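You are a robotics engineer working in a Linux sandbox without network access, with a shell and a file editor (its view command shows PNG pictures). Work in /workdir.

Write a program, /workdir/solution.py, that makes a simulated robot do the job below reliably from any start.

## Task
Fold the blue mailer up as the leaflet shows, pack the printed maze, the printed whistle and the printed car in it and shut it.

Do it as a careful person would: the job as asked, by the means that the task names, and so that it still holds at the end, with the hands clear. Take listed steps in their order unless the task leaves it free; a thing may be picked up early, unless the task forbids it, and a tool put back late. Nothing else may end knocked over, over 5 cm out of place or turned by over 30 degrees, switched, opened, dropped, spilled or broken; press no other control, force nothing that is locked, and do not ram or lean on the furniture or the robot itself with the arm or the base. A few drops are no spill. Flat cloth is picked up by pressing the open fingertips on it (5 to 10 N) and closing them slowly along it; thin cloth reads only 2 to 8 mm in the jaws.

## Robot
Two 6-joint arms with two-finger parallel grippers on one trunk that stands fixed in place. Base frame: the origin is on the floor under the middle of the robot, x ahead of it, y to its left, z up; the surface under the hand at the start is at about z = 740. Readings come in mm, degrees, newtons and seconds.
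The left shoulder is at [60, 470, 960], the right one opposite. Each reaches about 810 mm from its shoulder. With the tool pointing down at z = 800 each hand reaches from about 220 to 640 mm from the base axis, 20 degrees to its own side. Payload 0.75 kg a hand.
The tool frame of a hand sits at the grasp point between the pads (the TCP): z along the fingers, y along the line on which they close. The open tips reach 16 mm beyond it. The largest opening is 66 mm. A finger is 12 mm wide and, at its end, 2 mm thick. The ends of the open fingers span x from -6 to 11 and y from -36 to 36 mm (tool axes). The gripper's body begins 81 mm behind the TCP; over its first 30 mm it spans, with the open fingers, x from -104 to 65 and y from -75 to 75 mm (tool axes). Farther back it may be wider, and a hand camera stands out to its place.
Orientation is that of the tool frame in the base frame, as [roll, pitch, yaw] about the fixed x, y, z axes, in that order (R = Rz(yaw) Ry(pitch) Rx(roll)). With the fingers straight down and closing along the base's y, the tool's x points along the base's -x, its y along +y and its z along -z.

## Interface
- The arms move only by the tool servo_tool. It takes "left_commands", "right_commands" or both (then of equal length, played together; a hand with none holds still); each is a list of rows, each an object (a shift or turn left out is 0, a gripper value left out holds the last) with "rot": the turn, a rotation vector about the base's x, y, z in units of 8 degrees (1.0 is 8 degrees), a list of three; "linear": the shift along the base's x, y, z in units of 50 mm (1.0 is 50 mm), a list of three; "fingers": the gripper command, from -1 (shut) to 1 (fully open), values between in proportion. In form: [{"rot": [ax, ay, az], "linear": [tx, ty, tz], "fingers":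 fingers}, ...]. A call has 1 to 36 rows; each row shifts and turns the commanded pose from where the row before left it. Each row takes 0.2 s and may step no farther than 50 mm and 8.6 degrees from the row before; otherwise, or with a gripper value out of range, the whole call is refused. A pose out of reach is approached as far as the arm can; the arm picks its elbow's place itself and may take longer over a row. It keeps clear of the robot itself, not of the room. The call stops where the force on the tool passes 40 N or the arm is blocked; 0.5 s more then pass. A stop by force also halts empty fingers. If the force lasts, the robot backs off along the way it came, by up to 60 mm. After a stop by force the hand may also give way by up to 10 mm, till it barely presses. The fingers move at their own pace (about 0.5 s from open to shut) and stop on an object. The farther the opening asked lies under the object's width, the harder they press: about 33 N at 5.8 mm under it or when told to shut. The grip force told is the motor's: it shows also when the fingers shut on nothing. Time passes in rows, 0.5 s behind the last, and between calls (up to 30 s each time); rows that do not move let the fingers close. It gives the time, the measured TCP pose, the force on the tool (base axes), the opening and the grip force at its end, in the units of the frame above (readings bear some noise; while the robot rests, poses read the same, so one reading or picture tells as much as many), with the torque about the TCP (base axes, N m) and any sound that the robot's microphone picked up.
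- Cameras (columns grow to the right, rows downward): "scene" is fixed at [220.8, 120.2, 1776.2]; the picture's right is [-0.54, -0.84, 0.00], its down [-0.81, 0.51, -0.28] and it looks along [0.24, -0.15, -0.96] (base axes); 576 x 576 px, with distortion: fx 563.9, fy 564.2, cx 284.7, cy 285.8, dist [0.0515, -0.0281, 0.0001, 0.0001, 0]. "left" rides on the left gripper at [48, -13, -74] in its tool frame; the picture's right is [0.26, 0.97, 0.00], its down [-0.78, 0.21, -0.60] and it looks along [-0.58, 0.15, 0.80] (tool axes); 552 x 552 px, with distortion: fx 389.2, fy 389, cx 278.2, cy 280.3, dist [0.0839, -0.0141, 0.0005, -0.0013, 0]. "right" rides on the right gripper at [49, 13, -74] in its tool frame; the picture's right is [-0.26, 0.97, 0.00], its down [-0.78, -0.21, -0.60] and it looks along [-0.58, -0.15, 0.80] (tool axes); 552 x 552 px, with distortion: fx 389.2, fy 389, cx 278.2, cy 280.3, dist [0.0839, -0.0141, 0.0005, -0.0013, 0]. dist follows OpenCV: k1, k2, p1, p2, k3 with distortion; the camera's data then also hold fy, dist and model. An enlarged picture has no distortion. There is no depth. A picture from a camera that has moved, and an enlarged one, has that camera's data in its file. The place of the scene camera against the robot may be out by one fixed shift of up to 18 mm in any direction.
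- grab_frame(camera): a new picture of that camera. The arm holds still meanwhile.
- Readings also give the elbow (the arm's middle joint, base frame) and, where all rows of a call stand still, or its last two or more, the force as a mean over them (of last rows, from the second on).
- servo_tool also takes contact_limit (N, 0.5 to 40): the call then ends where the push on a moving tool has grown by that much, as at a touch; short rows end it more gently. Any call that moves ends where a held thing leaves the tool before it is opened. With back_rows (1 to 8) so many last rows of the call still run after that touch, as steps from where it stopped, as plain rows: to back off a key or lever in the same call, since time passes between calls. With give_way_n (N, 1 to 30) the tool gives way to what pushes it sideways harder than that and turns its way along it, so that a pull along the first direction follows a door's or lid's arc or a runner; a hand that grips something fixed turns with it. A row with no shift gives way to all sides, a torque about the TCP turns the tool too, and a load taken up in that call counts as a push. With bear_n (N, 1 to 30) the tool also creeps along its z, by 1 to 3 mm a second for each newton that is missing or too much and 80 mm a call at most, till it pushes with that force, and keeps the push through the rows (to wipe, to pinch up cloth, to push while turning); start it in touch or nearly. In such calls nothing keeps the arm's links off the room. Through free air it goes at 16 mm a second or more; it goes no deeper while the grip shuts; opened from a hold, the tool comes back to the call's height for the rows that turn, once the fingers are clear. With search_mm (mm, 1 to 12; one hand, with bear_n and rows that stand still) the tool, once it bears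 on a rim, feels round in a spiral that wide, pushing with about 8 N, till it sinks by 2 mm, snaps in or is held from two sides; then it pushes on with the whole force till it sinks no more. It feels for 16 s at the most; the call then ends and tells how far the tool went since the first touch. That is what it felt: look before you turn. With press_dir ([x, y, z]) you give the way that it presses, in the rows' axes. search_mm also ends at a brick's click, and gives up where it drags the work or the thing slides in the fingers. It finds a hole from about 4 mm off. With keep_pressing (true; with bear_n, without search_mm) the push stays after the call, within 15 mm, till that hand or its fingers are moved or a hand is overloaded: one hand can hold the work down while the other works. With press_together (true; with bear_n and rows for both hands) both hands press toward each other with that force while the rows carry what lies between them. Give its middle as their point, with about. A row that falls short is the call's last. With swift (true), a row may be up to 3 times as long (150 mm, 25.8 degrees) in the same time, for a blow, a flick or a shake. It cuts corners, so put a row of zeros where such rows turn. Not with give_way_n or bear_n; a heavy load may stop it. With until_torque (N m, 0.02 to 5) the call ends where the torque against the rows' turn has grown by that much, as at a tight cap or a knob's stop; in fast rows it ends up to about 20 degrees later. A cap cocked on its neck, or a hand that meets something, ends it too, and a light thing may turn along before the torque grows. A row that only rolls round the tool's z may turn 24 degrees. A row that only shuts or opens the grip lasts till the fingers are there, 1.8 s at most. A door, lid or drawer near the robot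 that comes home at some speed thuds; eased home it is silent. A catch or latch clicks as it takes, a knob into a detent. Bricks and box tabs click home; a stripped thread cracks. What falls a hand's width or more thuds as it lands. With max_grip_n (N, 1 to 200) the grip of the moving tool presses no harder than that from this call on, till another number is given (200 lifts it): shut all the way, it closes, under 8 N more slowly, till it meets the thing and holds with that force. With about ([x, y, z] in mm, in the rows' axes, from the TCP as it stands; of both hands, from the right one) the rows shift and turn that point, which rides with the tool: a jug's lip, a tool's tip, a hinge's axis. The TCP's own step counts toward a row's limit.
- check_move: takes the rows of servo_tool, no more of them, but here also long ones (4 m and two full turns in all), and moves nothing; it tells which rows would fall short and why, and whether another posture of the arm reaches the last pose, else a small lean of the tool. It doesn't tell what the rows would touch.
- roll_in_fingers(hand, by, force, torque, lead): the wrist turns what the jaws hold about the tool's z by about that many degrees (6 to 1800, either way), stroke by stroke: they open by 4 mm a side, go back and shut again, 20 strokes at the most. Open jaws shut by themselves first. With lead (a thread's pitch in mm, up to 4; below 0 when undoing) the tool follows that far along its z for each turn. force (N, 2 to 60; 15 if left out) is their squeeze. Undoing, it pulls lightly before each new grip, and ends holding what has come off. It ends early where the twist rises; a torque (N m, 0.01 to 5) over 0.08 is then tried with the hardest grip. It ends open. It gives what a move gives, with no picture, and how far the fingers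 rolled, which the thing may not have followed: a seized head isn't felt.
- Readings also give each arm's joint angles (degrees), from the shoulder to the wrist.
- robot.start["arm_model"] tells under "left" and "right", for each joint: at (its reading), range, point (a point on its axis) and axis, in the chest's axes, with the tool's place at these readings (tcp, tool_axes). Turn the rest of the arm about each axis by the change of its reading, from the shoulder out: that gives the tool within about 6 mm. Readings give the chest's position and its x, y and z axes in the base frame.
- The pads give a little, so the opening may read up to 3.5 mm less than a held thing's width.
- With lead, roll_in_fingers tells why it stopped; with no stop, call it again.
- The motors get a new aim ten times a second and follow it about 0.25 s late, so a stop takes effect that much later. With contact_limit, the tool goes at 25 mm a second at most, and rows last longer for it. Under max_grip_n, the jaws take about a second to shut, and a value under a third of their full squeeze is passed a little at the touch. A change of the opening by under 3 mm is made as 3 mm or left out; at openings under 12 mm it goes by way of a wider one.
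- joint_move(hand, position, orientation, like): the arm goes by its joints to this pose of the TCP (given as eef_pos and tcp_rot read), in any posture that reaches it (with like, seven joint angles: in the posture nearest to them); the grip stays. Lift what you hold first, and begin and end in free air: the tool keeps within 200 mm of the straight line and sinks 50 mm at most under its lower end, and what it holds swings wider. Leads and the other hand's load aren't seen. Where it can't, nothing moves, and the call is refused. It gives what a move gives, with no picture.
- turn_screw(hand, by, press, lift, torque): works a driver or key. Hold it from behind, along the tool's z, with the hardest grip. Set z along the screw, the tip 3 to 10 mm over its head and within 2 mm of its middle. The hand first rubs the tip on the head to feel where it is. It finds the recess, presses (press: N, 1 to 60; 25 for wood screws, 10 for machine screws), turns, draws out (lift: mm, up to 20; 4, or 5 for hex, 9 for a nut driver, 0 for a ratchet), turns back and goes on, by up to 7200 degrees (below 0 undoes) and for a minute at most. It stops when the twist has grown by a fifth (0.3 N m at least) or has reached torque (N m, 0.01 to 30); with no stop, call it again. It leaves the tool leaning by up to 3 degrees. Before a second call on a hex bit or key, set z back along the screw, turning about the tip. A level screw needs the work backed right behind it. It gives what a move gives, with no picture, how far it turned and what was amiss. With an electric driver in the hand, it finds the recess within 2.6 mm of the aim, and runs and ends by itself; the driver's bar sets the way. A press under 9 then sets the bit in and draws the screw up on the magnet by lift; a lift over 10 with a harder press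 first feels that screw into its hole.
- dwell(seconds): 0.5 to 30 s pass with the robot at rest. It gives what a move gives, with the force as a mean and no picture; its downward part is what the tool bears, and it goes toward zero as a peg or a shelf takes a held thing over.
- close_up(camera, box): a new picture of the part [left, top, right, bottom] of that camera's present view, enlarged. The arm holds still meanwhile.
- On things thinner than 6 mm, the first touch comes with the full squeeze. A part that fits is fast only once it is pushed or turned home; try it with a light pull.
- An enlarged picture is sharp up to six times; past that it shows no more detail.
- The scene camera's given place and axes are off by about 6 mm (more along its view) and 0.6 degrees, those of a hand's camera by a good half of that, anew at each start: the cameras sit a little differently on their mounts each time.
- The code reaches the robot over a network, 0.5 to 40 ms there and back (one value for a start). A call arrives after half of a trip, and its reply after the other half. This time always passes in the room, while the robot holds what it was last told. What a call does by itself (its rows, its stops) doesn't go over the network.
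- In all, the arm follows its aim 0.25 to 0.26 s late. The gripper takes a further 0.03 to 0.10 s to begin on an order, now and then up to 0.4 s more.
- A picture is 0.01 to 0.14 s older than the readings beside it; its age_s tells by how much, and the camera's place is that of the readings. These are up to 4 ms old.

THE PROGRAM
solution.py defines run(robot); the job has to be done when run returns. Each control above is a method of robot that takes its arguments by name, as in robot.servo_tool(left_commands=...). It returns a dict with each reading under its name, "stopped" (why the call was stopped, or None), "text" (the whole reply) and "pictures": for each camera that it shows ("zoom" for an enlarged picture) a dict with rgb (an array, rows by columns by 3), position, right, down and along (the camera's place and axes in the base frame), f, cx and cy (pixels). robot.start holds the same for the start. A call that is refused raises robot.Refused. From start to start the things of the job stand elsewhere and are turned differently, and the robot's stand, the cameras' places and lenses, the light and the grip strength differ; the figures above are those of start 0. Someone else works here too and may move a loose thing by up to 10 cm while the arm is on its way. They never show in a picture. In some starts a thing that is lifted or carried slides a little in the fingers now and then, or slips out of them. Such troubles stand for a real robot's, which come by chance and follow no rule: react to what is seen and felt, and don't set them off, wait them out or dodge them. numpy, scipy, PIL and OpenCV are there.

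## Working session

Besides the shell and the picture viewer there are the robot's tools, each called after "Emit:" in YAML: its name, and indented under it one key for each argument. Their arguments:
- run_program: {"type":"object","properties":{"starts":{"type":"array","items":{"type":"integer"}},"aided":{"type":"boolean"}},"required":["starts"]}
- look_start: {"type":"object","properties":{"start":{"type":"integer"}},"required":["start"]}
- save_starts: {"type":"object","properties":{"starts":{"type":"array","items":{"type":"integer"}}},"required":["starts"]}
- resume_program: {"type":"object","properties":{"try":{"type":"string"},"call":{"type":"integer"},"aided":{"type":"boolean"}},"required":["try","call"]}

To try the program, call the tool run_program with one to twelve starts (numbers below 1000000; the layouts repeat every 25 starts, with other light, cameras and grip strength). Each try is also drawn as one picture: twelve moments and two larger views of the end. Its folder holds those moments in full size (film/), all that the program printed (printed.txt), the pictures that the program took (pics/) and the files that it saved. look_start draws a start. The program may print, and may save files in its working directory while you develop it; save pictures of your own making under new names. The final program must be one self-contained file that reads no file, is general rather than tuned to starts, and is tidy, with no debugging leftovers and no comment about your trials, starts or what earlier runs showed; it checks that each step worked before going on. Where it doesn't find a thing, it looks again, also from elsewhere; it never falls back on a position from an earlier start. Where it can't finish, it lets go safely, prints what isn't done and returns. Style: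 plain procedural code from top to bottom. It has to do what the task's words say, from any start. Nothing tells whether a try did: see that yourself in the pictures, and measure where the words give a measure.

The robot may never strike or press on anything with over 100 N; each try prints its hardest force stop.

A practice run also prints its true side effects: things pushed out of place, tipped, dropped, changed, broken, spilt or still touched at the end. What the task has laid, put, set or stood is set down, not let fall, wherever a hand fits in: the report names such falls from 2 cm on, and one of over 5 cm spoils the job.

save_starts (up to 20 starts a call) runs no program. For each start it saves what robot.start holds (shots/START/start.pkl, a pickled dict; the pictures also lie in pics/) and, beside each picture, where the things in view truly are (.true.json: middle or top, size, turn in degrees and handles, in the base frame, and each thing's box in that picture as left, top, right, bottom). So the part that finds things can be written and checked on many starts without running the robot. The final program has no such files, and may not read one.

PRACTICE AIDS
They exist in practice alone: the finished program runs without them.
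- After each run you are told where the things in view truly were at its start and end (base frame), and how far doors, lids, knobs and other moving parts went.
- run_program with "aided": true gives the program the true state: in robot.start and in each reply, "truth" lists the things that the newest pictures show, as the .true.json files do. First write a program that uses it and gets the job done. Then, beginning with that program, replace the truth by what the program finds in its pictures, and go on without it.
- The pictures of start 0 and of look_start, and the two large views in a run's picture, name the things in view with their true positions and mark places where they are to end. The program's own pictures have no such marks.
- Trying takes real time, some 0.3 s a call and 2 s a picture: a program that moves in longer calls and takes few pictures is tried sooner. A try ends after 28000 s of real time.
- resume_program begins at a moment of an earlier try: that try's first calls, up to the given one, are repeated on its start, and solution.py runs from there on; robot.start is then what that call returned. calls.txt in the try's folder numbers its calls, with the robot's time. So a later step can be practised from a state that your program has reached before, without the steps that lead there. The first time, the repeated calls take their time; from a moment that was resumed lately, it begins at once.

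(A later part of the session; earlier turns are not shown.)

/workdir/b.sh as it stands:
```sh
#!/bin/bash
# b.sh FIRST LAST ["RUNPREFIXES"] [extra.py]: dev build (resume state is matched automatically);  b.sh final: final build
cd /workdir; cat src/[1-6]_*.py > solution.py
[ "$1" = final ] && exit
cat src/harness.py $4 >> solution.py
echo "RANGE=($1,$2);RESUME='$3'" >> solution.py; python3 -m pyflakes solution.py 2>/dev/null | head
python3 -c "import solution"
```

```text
truly, at the end (base frame, mm): blue mailer middle [398.0, -15.0, 741.0], turned -90.0 degrees; printed maze middle [411.0, -10.0, 751.0], turned 180.0 degrees; blue mailer inside top [402.0, -15.0, 743.0], turned -90.0 degrees; printed whistle middle [417.0, 35.0, 751.0], turned -17.0 degrees; printed car middle [413.0, -66.0, 752.0], turned -179.0 degrees; transfer tape middle [235.0, 280.0, 750.0], turned -99.0 degrees; blue mailer right wall top middle [398.0, -106.0, 806.0], turned to 90.9 degrees (shut 90.0, open 0.0); blue mailer right outer wall middle [398.0, -109.0, 774.0], turned to 89.6 degrees (shut 90.0, open 0.0); blue mailer right inner wall middle [398.0, -102.0, 774.0], turned to 88.5 degrees (shut 90.0, open 0.0); blue mailer right lid wing middle [399.0, -96.0, 780.0], turned to 93.4 degrees (shut 90.0, open 0.0); blue mailer left wall top middle [398.0, 75.0, 807.0], turned to 87.2 degrees (shut 90.0, open 0.0); blue mailer left outer wall middle [398.0, 78.0, 774.0], turned to 89.6 degrees (shut 90.0, open 0.0); blue mailer left front ear middle [365.0, 75.0, 773.0], turned to 89.5 degrees (shut 90.0, open 0.0); blue mailer left inner wall middle [398.0, 71.0, 775.0], turned to 92.1 degrees (shut 90.0, open 0.0); blue mailer left lid wing middle [399.0, 64.0, 780.0], turned to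 97.2 degrees (shut 90.0, open 0.0); tape tray middle [655.0, 280.0, 754.0], turned 168.0 degrees
truly, parts that move: blue mailer left inner wall turns from 90 (shut) to 0 (open) degrees: 0 at the start, 0 to 109.3 on the way, 92.1 at the end; blue mailer left wall top turns from 90 (shut) to 0 (open) degrees: 0 at the start, -0.4 to 99.1 on the way, 87.2 at the end; blue mailer left front ear turns from 90 (shut) to 0 (open) degrees: -0 at the start, -35.7 to 149.6 on the way, 89.5 at the end; blue mailer left outer wall turns from 90 (shut) to 0 (open) degrees: -0 at the start, -0.2 to 90.4 on the way, 89.6 at the end; blue mailer front wall turns from 90 (shut) to 0 (open) degrees: 0 at the start, 0 to 150.2 on the way, 89.5 at the end; blue mailer right outer wall turns from 90 (shut) to 0 (open) degrees: -0 at the start, -0.1 to 90.4 on the way, 89.6 at the end; blue mailer back wall turns from 90 (shut) to 0 (open) degrees: -0 at the start, -0.1 to 139.8 on the way, 90.8 at the end; blue mailer right front ear turns from 90 (shut) to 0 (open) degrees: -0 at the start, -35.7 to 155.4 on the way, 89.5 at the end
The mailer is folded, packed and shut.

start 23071: the program ran to its end; ended at 1599 s after 683 calls; force stops 0; side effects: none; picture: runs/099_start23071/film.png
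truly, at the start (base frame, mm): blue mailer middle [345.0, -199.0, 741.0], turned -68.0 degrees; printed maze middle [426.0, 281.0, 748.0], turned -150.0 degrees; blue mailer inside top [349.0, -198.0, 743.0], turned -68.0 degrees; printed whistle middle [535.0, 118.0, 748.0], turned -75.0 degrees; printed car middle [519.0, 197.0, 749.0], turned 172.0 degrees; transfer tape middle [285.0, 230.0, 750.0], turned -99.0 degrees; blue mailer left inner wall middle [272.0, -16.0, 741.0], turned to 0.0 degrees (shut 90.0, open 0.0); blue mailer left wall top middle [285.0, -49.0, 741.0], turned to 0.0 degrees (shut 90.0, open 0.0); blue mailer left back ear middle [386.0, -58.0, 741.0], turned to 0.0 degrees (shut 90.0, open 0.0); blue mailer left outer wall middle [298.0, -82.0, 741.0], turned to -0.0 degrees (shut 90.0, open 0.0); blue mailer left lid wing middle [475.0, -33.0, 741.0], turned to 0.0 degrees (shut 90.0, open 0.0); blue mailer back wall middle [430.0, -165.0, 741.0], turned to -0.0 degrees (shut 90.0, open 0.0); blue mailer left front ear middle [218.0, -125.0, 741.0], turned to -0.0 degrees (shut 90.0, open 0.0); blue mailer front wall middle [260.0, -233.0, 741.0], turned to 0.0 degrees (shut 90.0, open 0.0); blue mailer lid middle [514.0, -132.0, 741.0], turned to -0.0 degrees (shut 90.0, open 0.0); blue mailer right outer wall middle [392.0, -316.0, 741.0], turned to -0.0 degrees (shut 90.0, open 0.0)
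truly, at the end (base frame, mm): blue mailer middle [395.0, -16.0, 741.0], turned -90.0 degrees; printed maze middle [409.0, -14.0, 751.0], turned 180.0 degrees; blue mailer inside top [399.0, -16.0, 743.0], turned -90.0 degrees; printed whistle middle [406.0, 45.0, 751.0], turned 163.0 degrees; printed car middle [409.0, -69.0, 752.0], turned 179.0 degrees; transfer tape middle [285.0, 230.0, 750.0], turned -99.0 degrees; blue mailer right wall top middle [395.0, -106.0, 806.0], turned to 91.6 degrees (shut 90.0, open 0.0); blue mailer right outer wall middle [395.0, -110.0, 774.0], turned to 89.6 degrees (shut 90.0, open 0.0); blue mailer right front ear middle [362.0, -106.0, 773.0], turned to 89.5 degrees (shut 90.0, open 0.0); blue mailer right inner wall middle [395.0, -103.0, 774.0], turned to 87.7 degrees (shut 90.0, open 0.0); blue mailer right lid wing middle [396.0, -94.0, 780.0], turned to 99.9 degrees (shut 90.0, open 0.0); blue mailer right back ear middle [427.0, -107.0, 772.0], turned to 89.5 degrees (shut 90.0, open 0.0); blue mailer left wall top middle [396.0, 74.0, 806.0], turned to 91.4 degrees (shut 90.0, open 0.0); blue mailer left outer wall middle [396.0, 77.0, 774.0], turned to 89.6 degrees (shut 90.0, open 0.0); blue mailer left inner wall middle [396.0, 70.0, 774.0], turned to 88.0 degrees (shut 90.0, open 0.0); blue mailer left lid wing middle [397.0, 63.0, 780.0], turned to 96.4 degrees (shut 90.0, open 0.0)
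truly, parts that move: blue mailer left inner wall turns from 90 (shut) to 0 (open) degrees: 0 at the start, 0 to 110.1 on the way, 88 at the end; blue mailer left wall top turns from 90 (shut) to 0 (open) degrees: 0 at the start, -0.4 to 99.4 on the way, 91.4 at the end; blue mailer left back ear turns from 90 (shut) to 0 (open) degrees: 0 at the start, -23.7 to 153.1 on the way, 89.5 at the end; blue mailer left outer wall turns from 90 (shut) to 0 (open) degrees: -0 at the start, -0.2 to 90.4 on the way, 89.6 at the end; blue mailer left lid wing turns from 90 (shut) to 0 (open) degrees: 0 at the start, 0 to 161.2 on the way, 96.4 at the end; blue mailer back wall turns from 90 (shut) to 0 (open) degrees: -0 at the start, -0.1 to 139.5 on the way, 90.8 at the end; blue mailer left front ear turns from 90 (shut) to 0 (open) degrees: -0 at the start, -29.2 to 149.7 on the way, 89.5 at the end; blue mailer front wall turns from 90 (shut) to 0 (open) degrees: 0 at the start, 0 to 148.7 on the way, 89.4 at the end
The mailer is folded, packed and shut.

start 24122: the program ran to its end; ended at 1645 s after 700 calls; force stops 0; side effects: none; picture: runs/099_start24122/film.png
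truly, at the start (base frame, mm): blue mailer middle [337.0, -72.0, 741.0], turned -121.0 degrees; printed maze middle [371.0, 252.0, 748.0], turned 164.0 degrees; blue mailer inside top [341.0, -74.0, 743.0], turned -121.0 degrees; printed whistle middle [568.0, 46.0, 748.0], turned -62.0 degrees; printed car middle [549.0, 185.0, 749.0], turned -132.0 degrees; blue mailer back wall middle [416.0, -119.0, 741.0], turned to -0.0 degrees (shut 90.0, open 0.0); transfer tape middle [285.0, 230.0, 750.0], turned -99.0 degrees; blue mailer right outer wall middle [273.0, -180.0, 741.0], turned to -0.0 degrees (shut 90.0, open 0.0); blue mailer front wall middle [259.0, -25.0, 741.0], turned to 0.0 degrees (shut 90.0, open 0.0); blue mailer left front ear middle [320.0, 74.0, 741.0], turned to -0.0 degrees (shut 90.0, open 0.0); blue mailer right back ear middle [355.0, -218.0, 741.0], turned to 0.0 degrees (shut 90.0, open 0.0); blue mailer right wall top middle [254.0, -211.0, 741.0], turned to 0.0 degrees (shut 90.0, open 0.0); blue mailer right front ear middle [200.0, -126.0, 741.0], turned to -0.0 degrees (shut 90.0, open 0.0); blue mailer left outer wall middle [402.0, 36.0, 741.0], turned to -0.0 degrees (shut 90.0, open 0.0); blue mailer left back ear middle [474.0, -19.0, 741.0], turned to 0.0 degrees (shut 90.0, open 0.0); blue mailer left inner wall middle [439.0, 97.0, 741.0], turned to 0.0 degrees (shut 90.0, open 0.0)
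truly, at the end (base frame, mm): blue mailer middle [394.0, -17.0, 741.0], turned -92.0 degrees; printed maze middle [413.0, -11.0, 751.0], turned 177.0 degrees; blue mailer inside top [398.0, -18.0, 743.0], turned -92.0 degrees; printed whistle middle [415.0, 35.0, 751.0], turned -19.0 degrees; printed car middle [413.0, -70.0, 752.0], turned 179.0 degrees; transfer tape middle [285.0, 230.0, 750.0], turned -99.0 degrees; blue mailer right wall top middle [391.0, -108.0, 807.0], turned to 85.0 degrees (shut 90.0, open 0.0); blue mailer right outer wall middle [391.0, -111.0, 774.0], turned to 89.6 degrees (shut 90.0, open 0.0); blue mailer right inner wall middle [391.0, -104.0, 775.0], turned to 94.4 degrees (shut 90.0, open 0.0); blue mailer right lid wing middle [392.0, -97.0, 780.0], turned to 96.5 degrees (shut 90.0, open 0.0); blue mailer left wall top middle [397.0, 73.0, 807.0], turned to 86.4 degrees (shut 90.0, open 0.0); blue mailer left outer wall middle [397.0, 76.0, 774.0], turned to 89.6 degrees (shut 90.0, open 0.0); blue mailer left front ear middle [364.0, 74.0, 773.0], turned to 89.5 degrees (shut 90.0, open 0.0); blue mailer left inner wall middle [397.0, 69.0, 775.0], turned to 93.0 degrees (shut 90.0, open 0.0); blue mailer left lid wing middle [398.0, 61.0, 780.0], turned to 98.7 degrees (shut 90.0, open 0.0); blue mailer lid middle [395.0, -17.0, 804.0], turned to 91.4 degrees (shut 90.0, open 0.0)
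truly, parts that move: blue mailer back wall turns from 90 (shut) to 0 (open) degrees: -0 at the start, -0.1 to 139.3 on the way, 90.9 at the end; blue mailer right outer wall turns from 90 (shut) to 0 (open) degrees: -0 at the start, -0 to 90.4 on the way, 89.6 at the end; blue mailer front wall turns from 90 (shut) to 0 (open) degrees: 0 at the start, 0 to 147.4 on the way, 89.4 at the end; blue mailer left front ear turns from 90 (shut) to 0 (open) degrees: -0 at the start, -26.4 to 149.9 on the way, 89.5 at the end; blue mailer right back ear turns from 90 (shut) to 0 (open) degrees: 0 at the start, -20.3 to 150.2 on the way, 89.5 at the end; blue mailer right wall top turns from 90 (shut) to 0 (open) degrees: 0 at the start, -0.7 to 98.5 on the way, 85 at the end; blue mailer right front ear turns from 90 (shut) to 0 (open) degrees: -0 at the start, -26.4 to 145.3 on the way, 89.5 at the end; blue mailer left outer wall turns from 90 (shut) to 0 (open) degrees: -0 at the start, -0.2 to 90.4 on the way, 89.6 at the end
The mailer is folded, packed and shut.

start 25173: the program ran to its end; ended at 1576 s after 666 calls; force stops 0; side effects: none; picture: runs/099_start25173/film.png
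truly, at the start (base frame, mm): blue mailer middle [344.0, -55.0, 741.0], turned -123.0 degrees; printed maze middle [359.0, 212.0, 748.0], turned -176.0 degrees; blue mailer inside top [347.0, -57.0, 743.0], turned -123.0 degrees; printed whistle middle [579.0, 118.0, 748.0], turned -101.0 degrees; printed car middle [450.0, 233.0, 749.0], turned -173.0 degrees; blue mailer back wall middle [421.0, -106.0, 741.0], turned to -0.0 degrees (shut 90.0, open 0.0); blue mailer front wall middle [268.0, -5.0, 741.0], turned to 0.0 degrees (shut 90.0, open 0.0); blue mailer right outer wall middle [275.0, -160.0, 741.0], turned to -0.0 degrees (shut 90.0, open 0.0); blue mailer left outer wall middle [414.0, 50.0, 741.0], turned to -0.0 degrees (shut 90.0, open 0.0); blue mailer right back ear middle [355.0, -202.0, 741.0], turned to 0.0 degrees (shut 90.0, open 0.0); blue mailer right front ear middle [205.0, -102.0, 741.0], turned to -0.0 degrees (shut 90.0, open 0.0); blue mailer left back ear middle [483.0, -8.0, 741.0], turned to 0.0 degrees (shut 90.0, open 0.0); blue mailer left front ear middle [333.0, 92.0, 741.0], turned to -0.0 degrees (shut 90.0, open 0.0); blue mailer right wall top middle [255.0, -190.0, 741.0], turned to 0.0 degrees (shut 90.0, open 0.0); blue mailer left wall top middle [433.0, 80.0, 741.0], turned to 0.0 degrees (shut 90.0, open 0.0); blue mailer lid middle [496.0, -155.0, 741.0], turned to -0.0 degrees (shut 90.0, open 0.0)
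truly, at the end (base frame, mm): blue mailer middle [389.0, -16.0, 741.0], turned -90.0 degrees; printed maze middle [405.0, -13.0, 751.0], turned 179.0 degrees; blue mailer inside top [393.0, -16.0, 743.0], turned -90.0 degrees; printed whistle middle [399.0, 46.0, 751.0], turned 163.0 degrees; printed car middle [405.0, -68.0, 752.0], turned -180.0 degrees; transfer tape middle [285.0, 230.0, 750.0], turned -99.0 degrees; blue mailer right wall top middle [389.0, -106.0, 806.0], turned to 91.5 degrees (shut 90.0, open 0.0); blue mailer right outer wall middle [389.0, -109.0, 774.0], turned to 89.6 degrees (shut 90.0, open 0.0); blue mailer right inner wall middle [389.0, -102.0, 774.0], turned to 87.9 degrees (shut 90.0, open 0.0); blue mailer right lid wing middle [389.0, -94.0, 780.0], turned to 98.6 degrees (shut 90.0, open 0.0); blue mailer left wall top middle [390.0, 74.0, 806.0], turned to 91.1 degrees (shut 90.0, open 0.0); blue mailer left outer wall middle [390.0, 78.0, 774.0], turned to 89.6 degrees (shut 90.0, open 0.0); blue mailer left front ear middle [357.0, 75.0, 773.0], turned to 89.5 degrees (shut 90.0, open 0.0); blue mailer left inner wall middle [390.0, 71.0, 774.0], turned to 88.2 degrees (shut 90.0, open 0.0); blue mailer left lid wing middle [390.0, 64.0, 780.0], turned to 95.9 degrees (shut 90.0, open 0.0); blue mailer lid middle [390.0, -16.0, 804.0], turned to 91.3 degrees (shut 90.0, open 0.0)
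truly, parts that move: blue mailer back wall turns from 90 (shut) to 0 (open) degrees: -0 at the start, -0.1 to 139.6 on the way, 91 at the end; blue mailer front wall turns from 90 (shut) to 0 (open) degrees: 0 at the start, 0 to 149.1 on the way, 89.3 at the end; blue mailer right outer wall turns from 90 (shut) to 0 (open) degrees: -0 at the start, -0.1 to 90.4 on the way, 89.6 at the end; blue mailer left outer wall turns from 90 (shut) to 0 (open) degrees: -0 at the start, -0.2 to 90.4 on the way, 89.6 at the end; blue mailer right back ear turns from 90 (shut) to 0 (open) degrees: 0 at the start, -24.5 to 153.5 on the way, 89.5 at the end; blue mailer right front ear turns from 90 (shut) to 0 (open) degrees: -0 at the start, -30.9 to 151.8 on the way, 89.5 at the end; blue mailer left back ear turns from 90 (shut) to 0 (open) degrees: 0 at the start, -24.5 to 153.2 on the way, 89.5 at the end; blue mailer left front ear turns from 90 (shut) to 0 (open) degrees: -0 at the start, -30.9 to 152 on the way, 89.5 at the end
The mailer is folded, packed and shut.

start 26224: the program ran to its end; ended at 1504 s after 635 calls; force stops 0; side effects: none; picture: runs/099_start26224/film.png
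truly, at the start (base frame, mm): blue mailer middle [328.0, -103.0, 741.0], turned -77.0 degrees; printed maze middle [382.0, 199.0, 748.0], turned -179.0 degrees; blue mailer inside top [331.0, -102.0, 743.0], turned -77.0 degrees; printed whistle middle [546.0, 121.0, 748.0], turned -108.0 degrees; printed car middle [480.0, 216.0, 749.0], turned 171.0 degrees; blue mailer back wall middle [417.0, -82.0, 741.0], turned to -0.0 degrees (shut 90.0, open 0.0); blue mailer front wall middle [239.0, -124.0, 741.0], turned to 0.0 degrees (shut 90.0, open 0.0); blue mailer right outer wall middle [356.0, -226.0, 741.0], turned to -0.0 degrees (shut 90.0, open 0.0); blue mailer left outer wall middle [299.0, 19.0, 741.0], turned to -0.0 degrees (shut 90.0, open 0.0); blue mailer right back ear middle [442.0, -196.0, 741.0], turned to 0.0 degrees (shut 90.0, open 0.0); blue mailer left back ear middle [389.0, 30.0, 741.0], turned to 0.0 degrees (shut 90.0, open 0.0); blue mailer right front ear middle [266.0, -237.0, 741.0], turned to -0.0 degrees (shut 90.0, open 0.0); blue mailer left front ear middle [213.0, -11.0, 741.0], turned to -0.0 degrees (shut 90.0, open 0.0); blue mailer right wall top middle [364.0, -261.0, 741.0], turned to 0.0 degrees (shut 90.0, open 0.0); transfer tape middle [285.0, 230.0, 750.0], turned -99.0 degrees; blue mailer left wall top middle [291.0, 54.0, 741.0], turned to 0.0 degrees (shut 90.0, open 0.0)
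truly, at the end (base frame, mm): blue mailer middle [395.0, -19.0, 741.0], turned -90.0 degrees; printed maze middle [408.0, -16.0, 751.0], turned 179.0 degrees; blue mailer inside top [399.0, -19.0, 743.0], turned -90.0 degrees; printed whistle middle [409.0, 35.0, 756.0], turned 1.0 degrees; printed car middle [410.0, -74.0, 752.0], turned 180.0 degrees; transfer tape middle [285.0, 230.0, 750.0], turned -99.0 degrees; blue mailer right wall top middle [395.0, -109.0, 806.0], turned to 92.4 degrees (shut 90.0, open 0.0); blue mailer right outer wall middle [395.0, -113.0, 774.0], turned to 89.6 degrees (shut 90.0, open 0.0); blue mailer right inner wall middle [395.0, -106.0, 774.0], turned to 86.9 degrees (shut 90.0, open 0.0); blue mailer right lid wing middle [396.0, -99.0, 780.0], turned to 95.3 degrees (shut 90.0, open 0.0); blue mailer left wall top middle [395.0, 71.0, 807.0], turned to 88.9 degrees (shut 90.0, open 0.0); blue mailer left outer wall middle [395.0, 74.0, 774.0], turned to 89.6 degrees (shut 90.0, open 0.0); blue mailer left front ear middle [362.0, 71.0, 773.0], turned to 89.7 degrees (shut 90.0, open 0.0); blue mailer left inner wall middle [395.0, 67.0, 775.0], turned to 90.5 degrees (shut 90.0, open 0.0); blue mailer left lid wing middle [396.0, 61.0, 780.0], turned to 95.3 degrees (shut 90.0, open 0.0); blue mailer lid middle [395.0, -19.0, 804.0], turned to 91.3 degrees (shut 90.0, open 0.0)
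truly, parts that move: blue mailer back wall turns from 90 (shut) to 0 (open) degrees: -0 at the start, -0.1 to 139.5 on the way, 91 at the end; blue mailer front wall turns from 90 (shut) to 0 (open) degrees: 0 at the start, 0 to 149.6 on the way, 89.4 at the end; blue mailer right outer wall turns from 90 (shut) to 0 (open) degrees: -0 at the start, -0.1 to 90.4 on the way, 89.6 at the end; blue mailer left outer wall turns from 90 (shut) to 0 (open) degrees: -0 at the start, -0.2 to 90.6 on the way, 89.6 at the end; blue mailer right back ear turns from 90 (shut) to 0 (open) degrees: 0 at the start, -22.9 to 152.8 on the way, 89.5 at the end; blue mailer left back ear turns from 90 (shut) to 0 (open) degrees: 0 at the start, -22.9 to 152.1 on the way, 90 at the end; blue mailer right front ear turns from 90 (shut) to 0 (open) degrees: -0 at the start, -33.3 to 151.5 on the way, 89.5 at the end; blue mailer left front ear turns from 90 (shut) to 0 (open) degrees: -0 at the start, -33.3 to 155.8 on the way, 89.7 at the end
The mailer is folded, packed and shut.

start 27275: the program ran to its end; ended at 1544 s after 652 calls; force stops 0; side effects: none; picture: runs/099_start27275/film.png
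truly, at the start (base frame, mm): blue mailer middle [324.0, -118.0, 741.0], turned -102.0 degrees; printed maze middle [542.0, 276.0, 748.0], turned 166.0 degrees; blue mailer inside top [328.0, -119.0, 743.0], turned -102.0 degrees; printed whistle middle [515.0, 180.0, 748.0], turned -104.0 degrees; printed car middle [430.0, 184.0, 749.0], turned -164.0 degrees; blue mailer back wall middle [413.0, -137.0, 741.0], turned to -0.0 degrees (shut 90.0, open 0.0); blue mailer left outer wall middle [350.0, 5.0, 741.0], turned to -0.0 degrees (shut 90.0, open 0.0); blue mailer front wall middle [235.0, -99.0, 741.0], turned to 0.0 degrees (shut 90.0, open 0.0); transfer tape middle [285.0, 230.0, 750.0], turned -99.0 degrees; blue mailer left back ear middle [436.0, -23.0, 741.0], turned to 0.0 degrees (shut 90.0, open 0.0); blue mailer left front ear middle [260.0, 15.0, 741.0], turned to -0.0 degrees (shut 90.0, open 0.0); blue mailer left wall top middle [358.0, 40.0, 741.0], turned to 0.0 degrees (shut 90.0, open 0.0); blue mailer right outer wall middle [297.0, -241.0, 741.0], turned to -0.0 degrees (shut 90.0, open 0.0); blue mailer right back ear middle [387.0, -251.0, 741.0], turned to 0.0 degrees (shut 90.0, open 0.0); blue mailer left inner wall middle [365.0, 75.0, 741.0], turned to 0.0 degrees (shut 90.0, open 0.0); blue mailer lid middle [501.0, -156.0, 741.0], turned to -0.0 degrees (shut 90.0, open 0.0)
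truly, at the end (base frame, mm): blue mailer middle [385.0, -11.0, 741.0], turned -91.0 degrees; printed maze middle [399.0, -7.0, 751.0], turned 179.0 degrees; blue mailer inside top [389.0, -11.0, 743.0], turned -91.0 degrees; printed whistle middle [396.0, 48.0, 751.0], turned 163.0 degrees; printed car middle [402.0, -62.0, 752.0], turned -178.0 degrees; transfer tape middle [285.0, 230.0, 750.0], turned -99.0 degrees; blue mailer right wall top middle [383.0, -101.0, 806.0], turned to 92.3 degrees (shut 90.0, open 0.0); blue mailer right outer wall middle [383.0, -104.0, 774.0], turned to 89.6 degrees (shut 90.0, open 0.0); blue mailer right inner wall middle [383.0, -97.0, 774.0], turned to 87.0 degrees (shut 90.0, open 0.0); blue mailer right lid wing middle [384.0, -91.0, 780.0], turned to 95.5 degrees (shut 90.0, open 0.0); blue mailer left wall top middle [387.0, 79.0, 806.0], turned to 93.9 degrees (shut 90.0, open 0.0); blue mailer left outer wall middle [387.0, 83.0, 774.0], turned to 89.6 degrees (shut 90.0, open 0.0); blue mailer left front ear middle [354.0, 80.0, 773.0], turned to 89.5 degrees (shut 90.0, open 0.0); blue mailer left inner wall middle [387.0, 76.0, 774.0], turned to 85.4 degrees (shut 90.0, open 0.0); blue mailer left lid wing middle [387.0, 69.0, 780.0], turned to 95.1 degrees (shut 90.0, open 0.0); blue mailer lid middle [385.0, -11.0, 804.0], turned to 91.3 degrees (shut 90.0, open 0.0)
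truly, parts that move: blue mailer back wall turns from 90 (shut) to 0 (open) degrees: -0 at the start, -0.1 to 139.7 on the way, 91 at the end; blue mailer left outer wall turns from 90 (shut) to 0 (open) degrees: -0 at the start, -0.2 to 90.5 on the way, 89.6 at the end; blue mailer front wall turns from 90 (shut) to 0 (open) degrees: 0 at the start, 0 to 148.5 on the way, 89.3 at the end; blue mailer left back ear turns from 90 (shut) to 0 (open) degrees: 0 at the start, -23.5 to 152.3 on the way, 89.5 at the end; blue mailer left front ear turns from 90 (shut) to 0 (open) degrees: -0 at the start, -28 to 156.1 on the way, 89.5 at the end; blue mailer left wall top turns from 90 (shut) to 0 (open) degrees: 0 at the start, -0.4 to 99.2 on the way, 93.9 at the end; blue mailer right outer wall turns from 90 (shut) to 0 (open) degrees: -0 at the start, -0.1 to 90.4 on the way, 89.6 at the end; blue mailer right back ear turns from 90 (shut) to 0 (open) degrees: 0 at the start, -23.5 to 152.3 on the way, 89.5 at the end
The mailer is folded, packed and shut.

start 28326: the program ran to its end; ended at 1749 s after 769 calls; force stops 0; side effects: none; picture: runs/099_start28326/film.png
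truly, at the start (base frame, mm): blue mailer middle [338.0, -37.0, 741.0], turned -126.0 degrees; printed maze middle [400.0, 268.0, 748.0], turned 179.0 degrees; blue mailer inside top [342.0, -39.0, 743.0], turned -126.0 degrees; printed whistle middle [596.0, 57.0, 748.0], turned -87.0 degrees; printed car middle [578.0, 177.0, 749.0], turned -169.0 degrees; blue mailer back wall middle [413.0, -90.0, 741.0], turned to -0.0 degrees (shut 90.0, open 0.0); blue mailer right back ear middle [344.0, -184.0, 741.0], turned to 0.0 degrees (shut 90.0, open 0.0); blue mailer lid middle [486.0, -142.0, 741.0], turned to -0.0 degrees (shut 90.0, open 0.0); blue mailer right lid wing middle [425.0, -229.0, 741.0], turned to 0.0 degrees (shut 90.0, open 0.0); blue mailer right outer wall middle [265.0, -139.0, 741.0], turned to -0.0 degrees (shut 90.0, open 0.0); blue mailer right wall top middle [244.0, -168.0, 741.0], turned to 0.0 degrees (shut 90.0, open 0.0); blue mailer left back ear middle [479.0, 6.0, 741.0], turned to 0.0 degrees (shut 90.0, open 0.0); blue mailer tuck flap middle [556.0, -192.0, 741.0], turned to -0.0 degrees (shut 90.0, open 0.0); blue mailer left lid wing middle [548.0, -56.0, 741.0], turned to 0.0 degrees (shut 90.0, open 0.0); blue mailer right inner wall middle [224.0, -197.0, 741.0], turned to 0.0 degrees (shut 90.0, open 0.0); blue mailer front wall middle [264.0, 16.0, 741.0], turned to 0.0 degrees (shut 90.0, open 0.0)
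truly, at the end (base frame, mm): blue mailer middle [391.0, -14.0, 741.0], turned -91.0 degrees; printed maze middle [406.0, -12.0, 751.0], turned 177.0 degrees; blue mailer inside top [395.0, -14.0, 743.0], turned -91.0 degrees; printed whistle middle [402.0, 44.0, 751.0], turned 163.0 degrees; printed car middle [408.0, -66.0, 752.0], turned -180.0 degrees; transfer tape middle [285.0, 230.0, 750.0], turned -99.0 degrees; blue mailer right wall top middle [389.0, -105.0, 806.0], turned to 91.5 degrees (shut 90.0, open 0.0); blue mailer right outer wall middle [389.0, -108.0, 774.0], turned to 89.6 degrees (shut 90.0, open 0.0); blue mailer right inner wall middle [390.0, -101.0, 774.0], turned to 87.8 degrees (shut 90.0, open 0.0); blue mailer right lid wing middle [391.0, -94.0, 780.0], turned to 95.1 degrees (shut 90.0, open 0.0); blue mailer left wall top middle [393.0, 76.0, 806.0], turned to 91.5 degrees (shut 90.0, open 0.0); blue mailer left outer wall middle [393.0, 79.0, 774.0], turned to 89.6 degrees (shut 90.0, open 0.0); blue mailer left inner wall middle [393.0, 72.0, 774.0], turned to 87.8 degrees (shut 90.0, open 0.0); blue mailer left lid wing middle [394.0, 65.0, 780.0], turned to 97.3 degrees (shut 90.0, open 0.0); blue mailer left back ear middle [425.0, 75.0, 772.0], turned to 89.5 degrees (shut 90.0, open 0.0); blue mailer lid middle [392.0, -14.0, 804.0], turned to 91.3 degrees (shut 90.0, open 0.0)
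truly, parts that move: blue mailer back wall turns from 90 (shut) to 0 (open) degrees: -0 at the start, -0.1 to 139.4 on the way, 91 at the end; blue mailer right back ear turns from 90 (shut) to 0 (open) degrees: 0 at the start, -22.9 to 150.3 on the way, 89.5 at the end; blue mailer lid turns from 90 (shut) to 0 (open) degrees: -0 at the start, -3.6 to 91.3 on the way, 91.3 at the end; blue mailer right lid wing turns from 90 (shut) to 0 (open) degrees: 0 at the start, -19.3 to 159.2 on the way, 95.1 at the end; blue mailer right outer wall turns from 90 (shut) to 0 (open) degrees: -0 at the start, -0.1 to 90.4 on the way, 89.6 at the end; blue mailer right wall top turns from 90 (shut) to 0 (open) degrees: 0 at the start, 0 to 99.7 on the way, 91.5 at the end; blue mailer left back ear turns from 90 (shut) to 0 (open) degrees: 0 at the start, -22.9 to 154.7 on the way, 89.5 at the end; blue mailer tuck flap turns from 90 (shut) to 0 (open) degrees: -0 at the start, -0 to 113.5 on the way, 88.3 at the end
The mailer is folded, packed and shut.
```

```bash
cd /workdir; python3 - <<'E'
import glob,cv2,numpy as np
ims=[]
for d in sorted(glob.glob('runs/099_*')):
    F=sorted(glob.glob(d+'/pics/*_right.png'),key=lambda f:int(f.split('/')[-1].split('_')[0]))
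    im=cv2.resize(cv2.imread(F[-2])[0:380,120:500],(270,270));cv2.putText(im,d[-5:],(4,262),0,.6,(255,255,255),2);ims.append(im)
cv2.imwrite('view/a.png',np.vstack([np.hstack(ims[i:i+4]) for i in (0,4,8)]))
E
ls runs/099_start26224; ls runs/099_start26224/pics | sort -n | tail -42 | tr '\n' ' '; grep -n -i "stop" runs/099_start16765/calls.txt runs/099_start17816/calls.txt | cut -c1-220; sed -n '300,303p' runs/099_start16765/calls.txt | cut -c1-200
```

```text
calls.txt
film
film.png
pics
printed.txt
solution.py
565_left.json 565_left.png 567_left.json 567_left.png 583_left.json 583_left.png 585_left.json 585_left.png 601_left.json 601_left.png 604_left.json 604_left.png 606_left.json 606_left.png 615_right.json 615_right.png 617_right.json 617_right.png 627_right.json 627_right.png 629_right.json 629_right.png 638_right.json 638_right.png 640_right.json 640_right.png 651_left.json 651_left.png 653_left.json 653_left.png 662_left.json 662_left.png 664_left.json 664_left.png 675_right.json 675_right.png 677_right.json 677_right.png 689_right.json 689_right.png 691_right.json 691_right.png 300 631.4 s servo_tool
301 632.3 s servo_tool
302 633.2 s servo_tool
303 634.2 s servo_tool
```

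View /workdir/view/a.png

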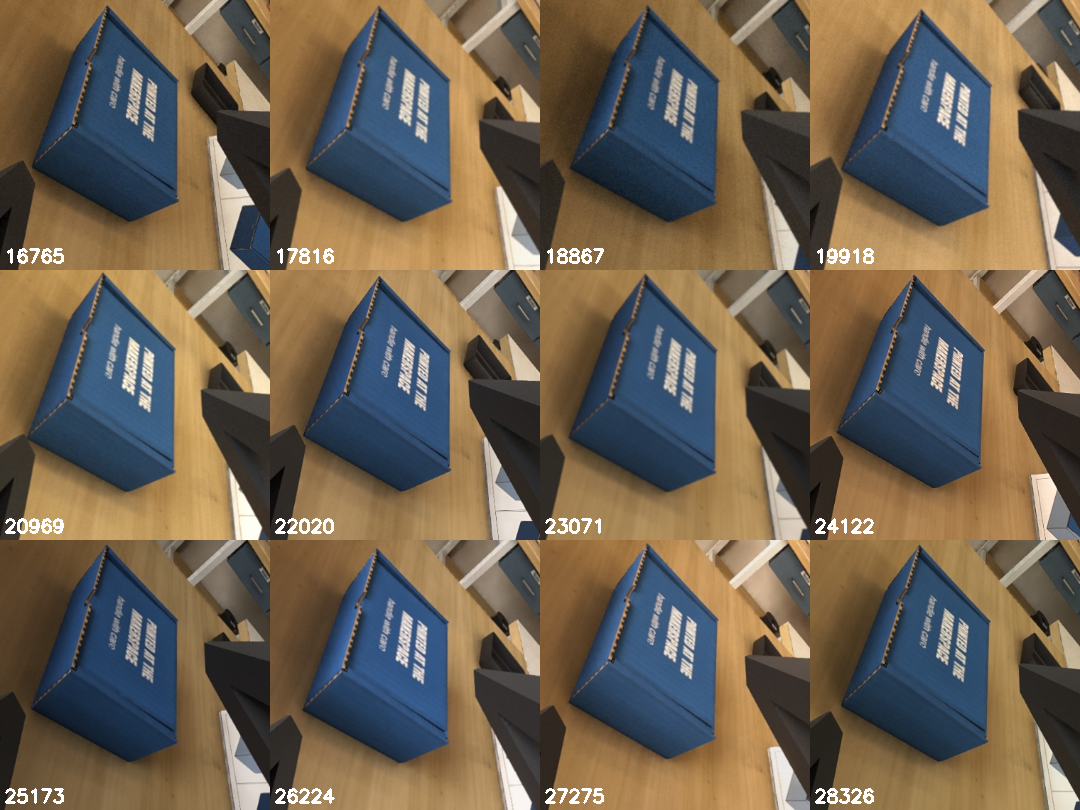

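```bash
cd /workdir; python3 - <<'E'
import glob,cv2,numpy as np
d='runs/099_start26224'
F=sorted(glob.glob(d+'/pics/*_left.png'),key=lambda f:int(f.split('/')[-1].split('_')[0]))
num=lambda f:int(f.split('/')[-1].split('_')[0])
print([num(f) for f in F])
pick=[f for f in F if 545<=num(f)<=606][-8:]
ims=[]
for f in pick:
    im=cv2.imread(f)[60:330,140:410].astype(float);im=np.clip((im/255)**.6*255,0,255).astype(np.uint8);cv2.putText(im,str(num(f)),(4,262),0,.6,(255,255,255),2);ims.append(im)
while len(ims)<8: ims.append(0*ims[0])
cv2.imwrite('view/a.png',np.vstack([np.hstack(ims[i:i+4]) for i in (0,4)]))
E
```

```text
[0, 5, 8, 10, 13, 15, 19, 23, 27, 56, 58, 73, 76, 92, 94, 109, 342, 344, 353, 355, 364, 367, 374, 377, 383, 385, 396, 398, 409, 412, 435, 437, 447, 449, 548, 565, 567, 583, 585, 601, 604, 606, 651, 653, 662, 664]
```

View /workdir/view/a.png

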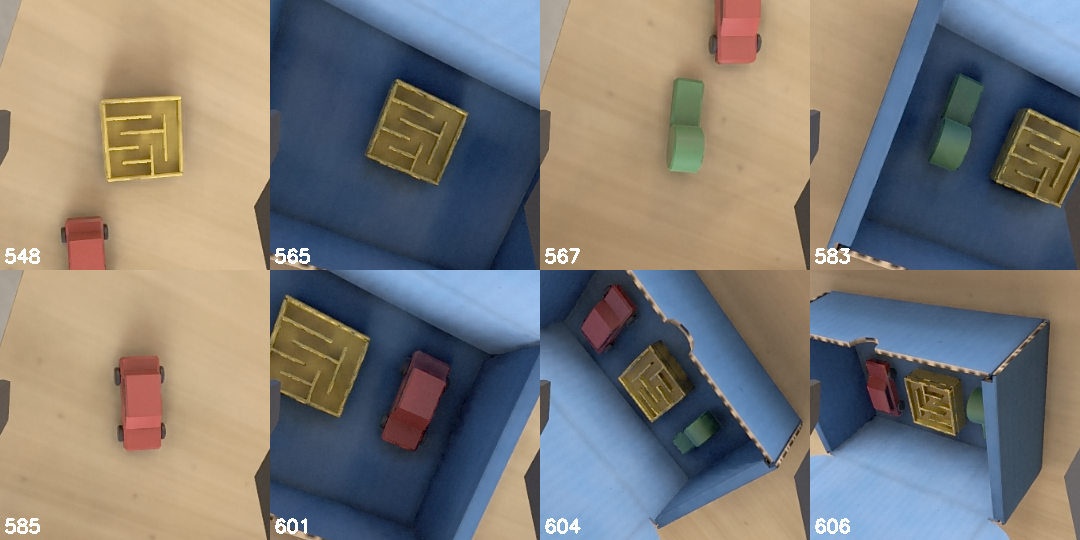

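```bash
cd /workdir; python3 - <<'E'
import glob,cv2,numpy as np
d='runs/099_start26224'
ims=[]
for n in (58,73,76,92):
    im=cv2.imread(d+'/pics/%03d_left.png'%n)[60:330,140:410].copy();cv2.putText(im,str(n),(4,262),0,.6,(255,255,255),2);ims.append(im)
cv2.imwrite('view/a.png',np.hstack(ims))
E
sed -n '66,90p' runs/099_start26224/calls.txt | awk '{printf "%s:%s:%s ",$1,$2,substr($4,1,5)}'; echo; python3 - <<'E'
import glob
for r in ('28326','16765','17816','24122'):
    d='runs/099_start'+r
    L=[l.split() for l in open(d+'/calls.txt') if l[0].isdigit()]
    # dwell sequence: call number and duration
    print(r,' '.join('%s(%.0f)'%(a[0],float(a[1])-float(p[1])) for p,a in zip(L,L[1:]) if a[3]=='dwell'),'| jumps',[a[0] for a in L if a[3]=='joint_move'])
E
```

```text
66:141.6:servo 67:142.9:servo 68:149.4:servo 69:150.6:servo 70:151.9:servo 71:153.0:servo 72:154.5:servo 73:159.6:servo 74:159.6:grab_ 75:161.2:servo 76:161.2:grab_ 77:162.6:servo 78:163.9:servo 79:165.1:servo 80:166.2:servo 81:167.1:servo 82:168.4:servo 83:172.0:servo 84:173.1:servo 85:174.4:servo 86:175.7:servo 87:177.2:servo 88:178.8:servo 89:178.8:grab_ 90:184.4:servo 
28326 169(6) 193(16) 235(26) 260(6) 273(6) 284(2) 309(26) 319(16) 330(16) 355(16) 365(16) 394(6) 407(7) 420(7) 433(6) 446(6) 458(16) 524(8) 536(6) 548(16) 699(4) 710(16) 735(16) 763(20) | jumps ['1', '2', '492', '509', '580', '597']
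16765 130(6) 154(16) 196(26) 277(7) 288(2) 313(26) 347(16) 357(16) 382(16) 392(16) 423(6) 435(16) 500(8) 512(6) 524(16) 657(4) 668(16) 691(16) 718(20) | jumps ['1', '2', '223', '226', '251', '254', '468', '485', '555', '572']
17816 130(6) 154(16) 196(26) 249(6) 260(2) 285(26) 295(16) 306(16) 329(16) 339(16) 370(6) 382(16) 452(8) 464(7) 476(16) 609(4) 620(16) 645(16) 672(20) | jumps ['1', '2', '223', '226', '420', '437', '507', '524']
24122 151(6) 175(16) 236(26) 261(6) 274(6) 285(2) 310(26) 320(16) 331(16) 354(16) 364(16) 395(6) 407(16) 464(8) 476(6) 489(6) 501(16) 631(4) 642(16) 667(16) 694(20) | jumps ['1', '2']
```

View /workdir/view/a.png

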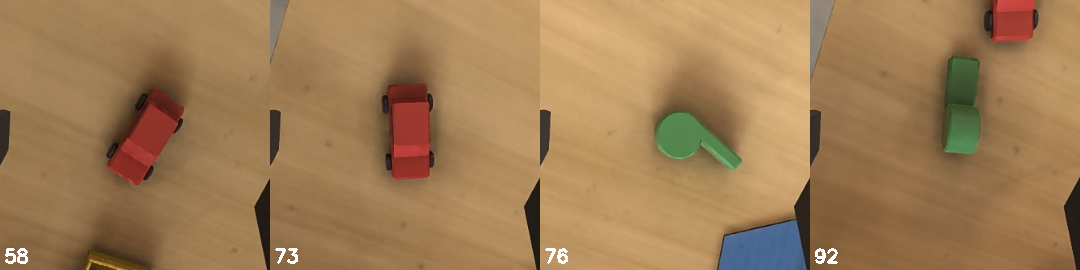

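```bash
cd /workdir; ./b.sh 0 9; cat tools/pry.py
```

```text
"""pry.py RUNS: one line per pry"""
from v import *
inv=np.linalg.inv
for d in sorted(sum((glob.glob('/workdir/runs/%s*'%a) for a in sys.argv[2:]),[])):
    L=pickle.load(open(d+'/log.pkl','rb'));by={l['n']:l for l in L}
    starts=[(int(x.split()[0]),x.split()[1:]) for x in open(d+'/out.txt') if len(x.split())>1 and x.split()[1]==sys.argv[1]]
    for n,w in starts:
        seq=[l for l in L if l['n']>n and l['by']=='pry'][:8];k=[i for i,l in enumerate(seq) if len(l['hands'])==2][0]
        a,b,c=seq[k-1],seq[k],seq[k+1];h=a['hands'][0];g=P.OTHER[h]
        name={'pry_front':'front','pry_wing':'right wing','pry_side':h+' inner','pry_ear':'right front ear'}[sys.argv[1]]
        T=lambda l,h:(inv(l['box'])@l['true'][h])[:3,3];G=lambda l,h:(inv(l['box'])@l['goal'][h])[:3,3];dB=lambda l:np.r_[(inv(a['B'])@l['B'])[:2,3],P.bearing((inv(a['B'])@l['B'])[:2,0])]
        F=lambda l,h:np.round(l['read'][h+'_ft_force']).astype(int)
        print(d[-7:],n,h[0],'touch',T(a,h),'F',F(a,h),F(b,h),'hold',F(b,g),'dB',dB(b),dB(c),'top d',T(c,h)-G(c,h),'Fh',F(c,g),'%.0f %.0f'%(c['A'][name],by[min(c['n']+4,max(by))]['A'][name]))
```

Emit:
run_program:
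  starts: [28326,24122]
  aided: true

```text
start 28326: the program ran to its end; ended at 1098 s after 467 calls; force stops 1, the hardest at 40 N; side effects: order box is still touched; picture: runs/100_start28326/film.png
truly, at the start (base frame, mm): blue mailer middle [338.0, -37.0, 741.0], turned -126.0 degrees; printed maze middle [400.0, 268.0, 748.0], turned 179.0 degrees; blue mailer inside top [342.0, -39.0, 743.0], turned -126.0 degrees; printed whistle middle [596.0, 57.0, 748.0], turned -87.0 degrees; printed car middle [578.0, 177.0, 749.0], turned -169.0 degrees; blue mailer back wall middle [413.0, -90.0, 741.0], turned to -0.0 degrees (shut 90.0, open 0.0); blue mailer right back ear middle [344.0, -184.0, 741.0], turned to 0.0 degrees (shut 90.0, open 0.0); blue mailer lid middle [486.0, -142.0, 741.0], turned to -0.0 degrees (shut 90.0, open 0.0); blue mailer right lid wing middle [425.0, -229.0, 741.0], turned to 0.0 degrees (shut 90.0, open 0.0); blue mailer right outer wall middle [265.0, -139.0, 741.0], turned to -0.0 degrees (shut 90.0, open 0.0); blue mailer right wall top middle [244.0, -168.0, 741.0], turned to 0.0 degrees (shut 90.0, open 0.0); blue mailer left back ear middle [479.0, 6.0, 741.0], turned to 0.0 degrees (shut 90.0, open 0.0); blue mailer tuck flap middle [556.0, -192.0, 741.0], turned to -0.0 degrees (shut 90.0, open 0.0); blue mailer left lid wing middle [548.0, -56.0, 741.0], turned to 0.0 degrees (shut 90.0, open 0.0); blue mailer right inner wall middle [224.0, -197.0, 741.0], turned to 0.0 degrees (shut 90.0, open 0.0); blue mailer front wall middle [264.0, 16.0, 741.0], turned to 0.0 degrees (shut 90.0, open 0.0)
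truly, at the end (base frame, mm): blue mailer middle [393.0, -100.0, 741.0], turned -89.0 degrees; printed maze middle [371.0, 351.0, 748.0], turned -155.0 degrees; blue mailer inside top [397.0, -100.0, 743.0], turned -89.0 degrees; printed whistle middle [524.0, 354.0, 748.0], turned -173.0 degrees; printed car middle [450.0, 357.0, 749.0], turned -155.0 degrees; blue mailer front wall middle [333.0, -101.0, 774.0], turned to 89.0 degrees (shut 90.0, open 0.0); blue mailer right front ear middle [361.0, -191.0, 773.0], turned to 89.0 degrees (shut 90.0, open 0.0); blue mailer right outer wall middle [395.0, -226.0, 742.0], turned to 0.1 degrees (shut 90.0, open 0.0); blue mailer right back ear middle [428.0, -189.0, 774.0], turned to 92.2 degrees (shut 90.0, open 0.0); blue mailer right wall top middle [395.0, -262.0, 742.0], turned to 0.1 degrees (shut 90.0, open 0.0); blue mailer back wall middle [453.0, -99.0, 774.0], turned to 88.0 degrees (shut 90.0, open 0.0); blue mailer left front ear middle [359.0, -11.0, 773.0], turned to 89.5 degrees (shut 90.0, open 0.0); blue mailer left inner wall middle [392.0, -14.0, 775.0], turned to 89.5 degrees (shut 90.0, open 0.0); blue mailer left outer wall middle [392.0, -7.0, 774.0], turned to 89.6 degrees (shut 90.0, open 0.0); blue mailer left wall top middle [392.0, -10.0, 807.0], turned to 89.8 degrees (shut 90.0, open 0.0); blue mailer right inner wall middle [396.0, -297.0, 742.0], turned to -0.1 degrees (shut 90.0, open 0.0)
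truly, parts that move: blue mailer back wall turns from 90 (shut) to 0 (open) degrees: -0 at the start, -0.1 to 139.7 on the way, 88 at the end; blue mailer right back ear turns from 90 (shut) to 0 (open) degrees: 0 at the start, -24.1 to 154.6 on the way, 92.2 at the end; blue mailer lid turns from 90 (shut) to 0 (open) degrees: -0 at the start, -0.7 to 7.7 on the way, 1.1 at the end; blue mailer right lid wing turns from 90 (shut) to 0 (open) degrees: 0 at the start, -0.1 to 50.9 on the way, 19.6 at the end; blue mailer right outer wall turns from 90 (shut) to 0 (open) degrees: -0 at the start, -0 to 0.3 on the way, 0.1 at the end; blue mailer right wall top turns from 90 (shut) to 0 (open) degrees: 0 at the start, 0 to 0.5 on the way, 0.1 at the end; blue mailer left back ear turns from 90 (shut) to 0 (open) degrees: 0 at the start, -24.1 to 153.7 on the way, 89.5 at the end; blue mailer tuck flap turns from 90 (shut) to 0 (open) degrees: -0 at the start, -0 to 0.2 on the way, 0.1 at the end
ok

start 24122: the program ran to its end; ended at 1045 s after 436 calls; force stops 0; side effects: order box is still touched; picture: runs/100_start24122/film.png
truly, at the start (base frame, mm): blue mailer middle [337.0, -72.0, 741.0], turned -121.0 degrees; printed maze middle [371.0, 252.0, 748.0], turned 164.0 degrees; blue mailer inside top [341.0, -74.0, 743.0], turned -121.0 degrees; printed whistle middle [568.0, 46.0, 748.0], turned -62.0 degrees; printed car middle [549.0, 185.0, 749.0], turned -132.0 degrees; blue mailer back wall middle [416.0, -119.0, 741.0], turned to -0.0 degrees (shut 90.0, open 0.0); transfer tape middle [285.0, 230.0, 750.0], turned -99.0 degrees; blue mailer right outer wall middle [273.0, -180.0, 741.0], turned to -0.0 degrees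 (shut 90.0, open 0.0); blue mailer front wall middle [259.0, -25.0, 741.0], turned to 0.0 degrees (shut 90.0, open 0.0); blue mailer left front ear middle [320.0, 74.0, 741.0], turned to -0.0 degrees (shut 90.0, open 0.0); blue mailer right back ear middle [355.0, -218.0, 741.0], turned to 0.0 degrees (shut 90.0, open 0.0); blue mailer right wall top middle [254.0, -211.0, 741.0], turned to 0.0 degrees (shut 90.0, open 0.0); blue mailer right front ear middle [200.0, -126.0, 741.0], turned to -0.0 degrees (shut 90.0, open 0.0); blue mailer left outer wall middle [402.0, 36.0, 741.0], turned to -0.0 degrees (shut 90.0, open 0.0); blue mailer left back ear middle [474.0, -19.0, 741.0], turned to 0.0 degrees (shut 90.0, open 0.0); blue mailer left inner wall middle [439.0, 97.0, 741.0], turned to 0.0 degrees (shut 90.0, open 0.0)
truly, at the end (base frame, mm): blue mailer middle [397.0, -98.0, 741.0], turned -89.0 degrees; printed maze middle [376.0, 349.0, 748.0], turned -155.0 degrees; blue mailer inside top [401.0, -98.0, 743.0], turned -89.0 degrees; printed whistle middle [549.0, 350.0, 748.0], turned 5.0 degrees; printed car middle [452.0, 349.0, 749.0], turned -155.0 degrees; blue mailer right front ear middle [366.0, -190.0, 773.0], turned to 86.6 degrees (shut 90.0, open 0.0); blue mailer front wall middle [338.0, -99.0, 774.0], turned to 89.2 degrees (shut 90.0, open 0.0); blue mailer right outer wall middle [400.0, -224.0, 742.0], turned to 0.6 degrees (shut 90.0, open 0.0); blue mailer right back ear middle [433.0, -186.0, 774.0], turned to 92.5 degrees (shut 90.0, open 0.0); blue mailer right wall top middle [401.0, -260.0, 742.0], turned to 0.1 degrees (shut 90.0, open 0.0); blue mailer back wall middle [457.0, -97.0, 774.0], turned to 88.0 degrees (shut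 90.0, open 0.0); blue mailer left front ear middle [362.0, -9.0, 773.0], turned to 89.5 degrees (shut 90.0, open 0.0); blue mailer left inner wall middle [395.0, -12.0, 774.0], turned to 87.7 degrees (shut 90.0, open 0.0); blue mailer left wall top middle [395.0, -8.0, 806.0], turned to 91.7 degrees (shut 90.0, open 0.0); blue mailer right inner wall middle [401.0, -295.0, 743.0], turned to -0.1 degrees (shut 90.0, open 0.0); blue mailer left outer wall middle [395.0, -5.0, 774.0], turned to 89.6 degrees (shut 90.0, open 0.0)
truly, parts that move: blue mailer back wall turns from 90 (shut) to 0 (open) degrees: -0 at the start, -0.1 to 139.2 on the way, 88 at the end; blue mailer right outer wall turns from 90 (shut) to 0 (open) degrees: -0 at the start, -0 to 0.6 on the way, 0.6 at the end; blue mailer front wall turns from 90 (shut) to 0 (open) degrees: 0 at the start, 0 to 148.9 on the way, 89.2 at the end; blue mailer left front ear turns from 90 (shut) to 0 (open) degrees: -0 at the start, -29.8 to 154.5 on the way, 89.5 at the end; blue mailer right back ear turns from 90 (shut) to 0 (open) degrees: 0 at the start, -21.4 to 155 on the way, 92.5 at the end; blue mailer right wall top turns from 90 (shut) to 0 (open) degrees: 0 at the start, 0 to 0.4 on the way, 0.1 at the end; blue mailer right front ear turns from 90 (shut) to 0 (open) degrees: -0 at the start, -29.8 to 145.6 on the way, 86.6 at the end; blue mailer left outer wall turns from 90 (shut) to 0 (open) degrees: -0 at the start, -0.2 to 90.5 on the way, 89.6 at the end
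ok
```

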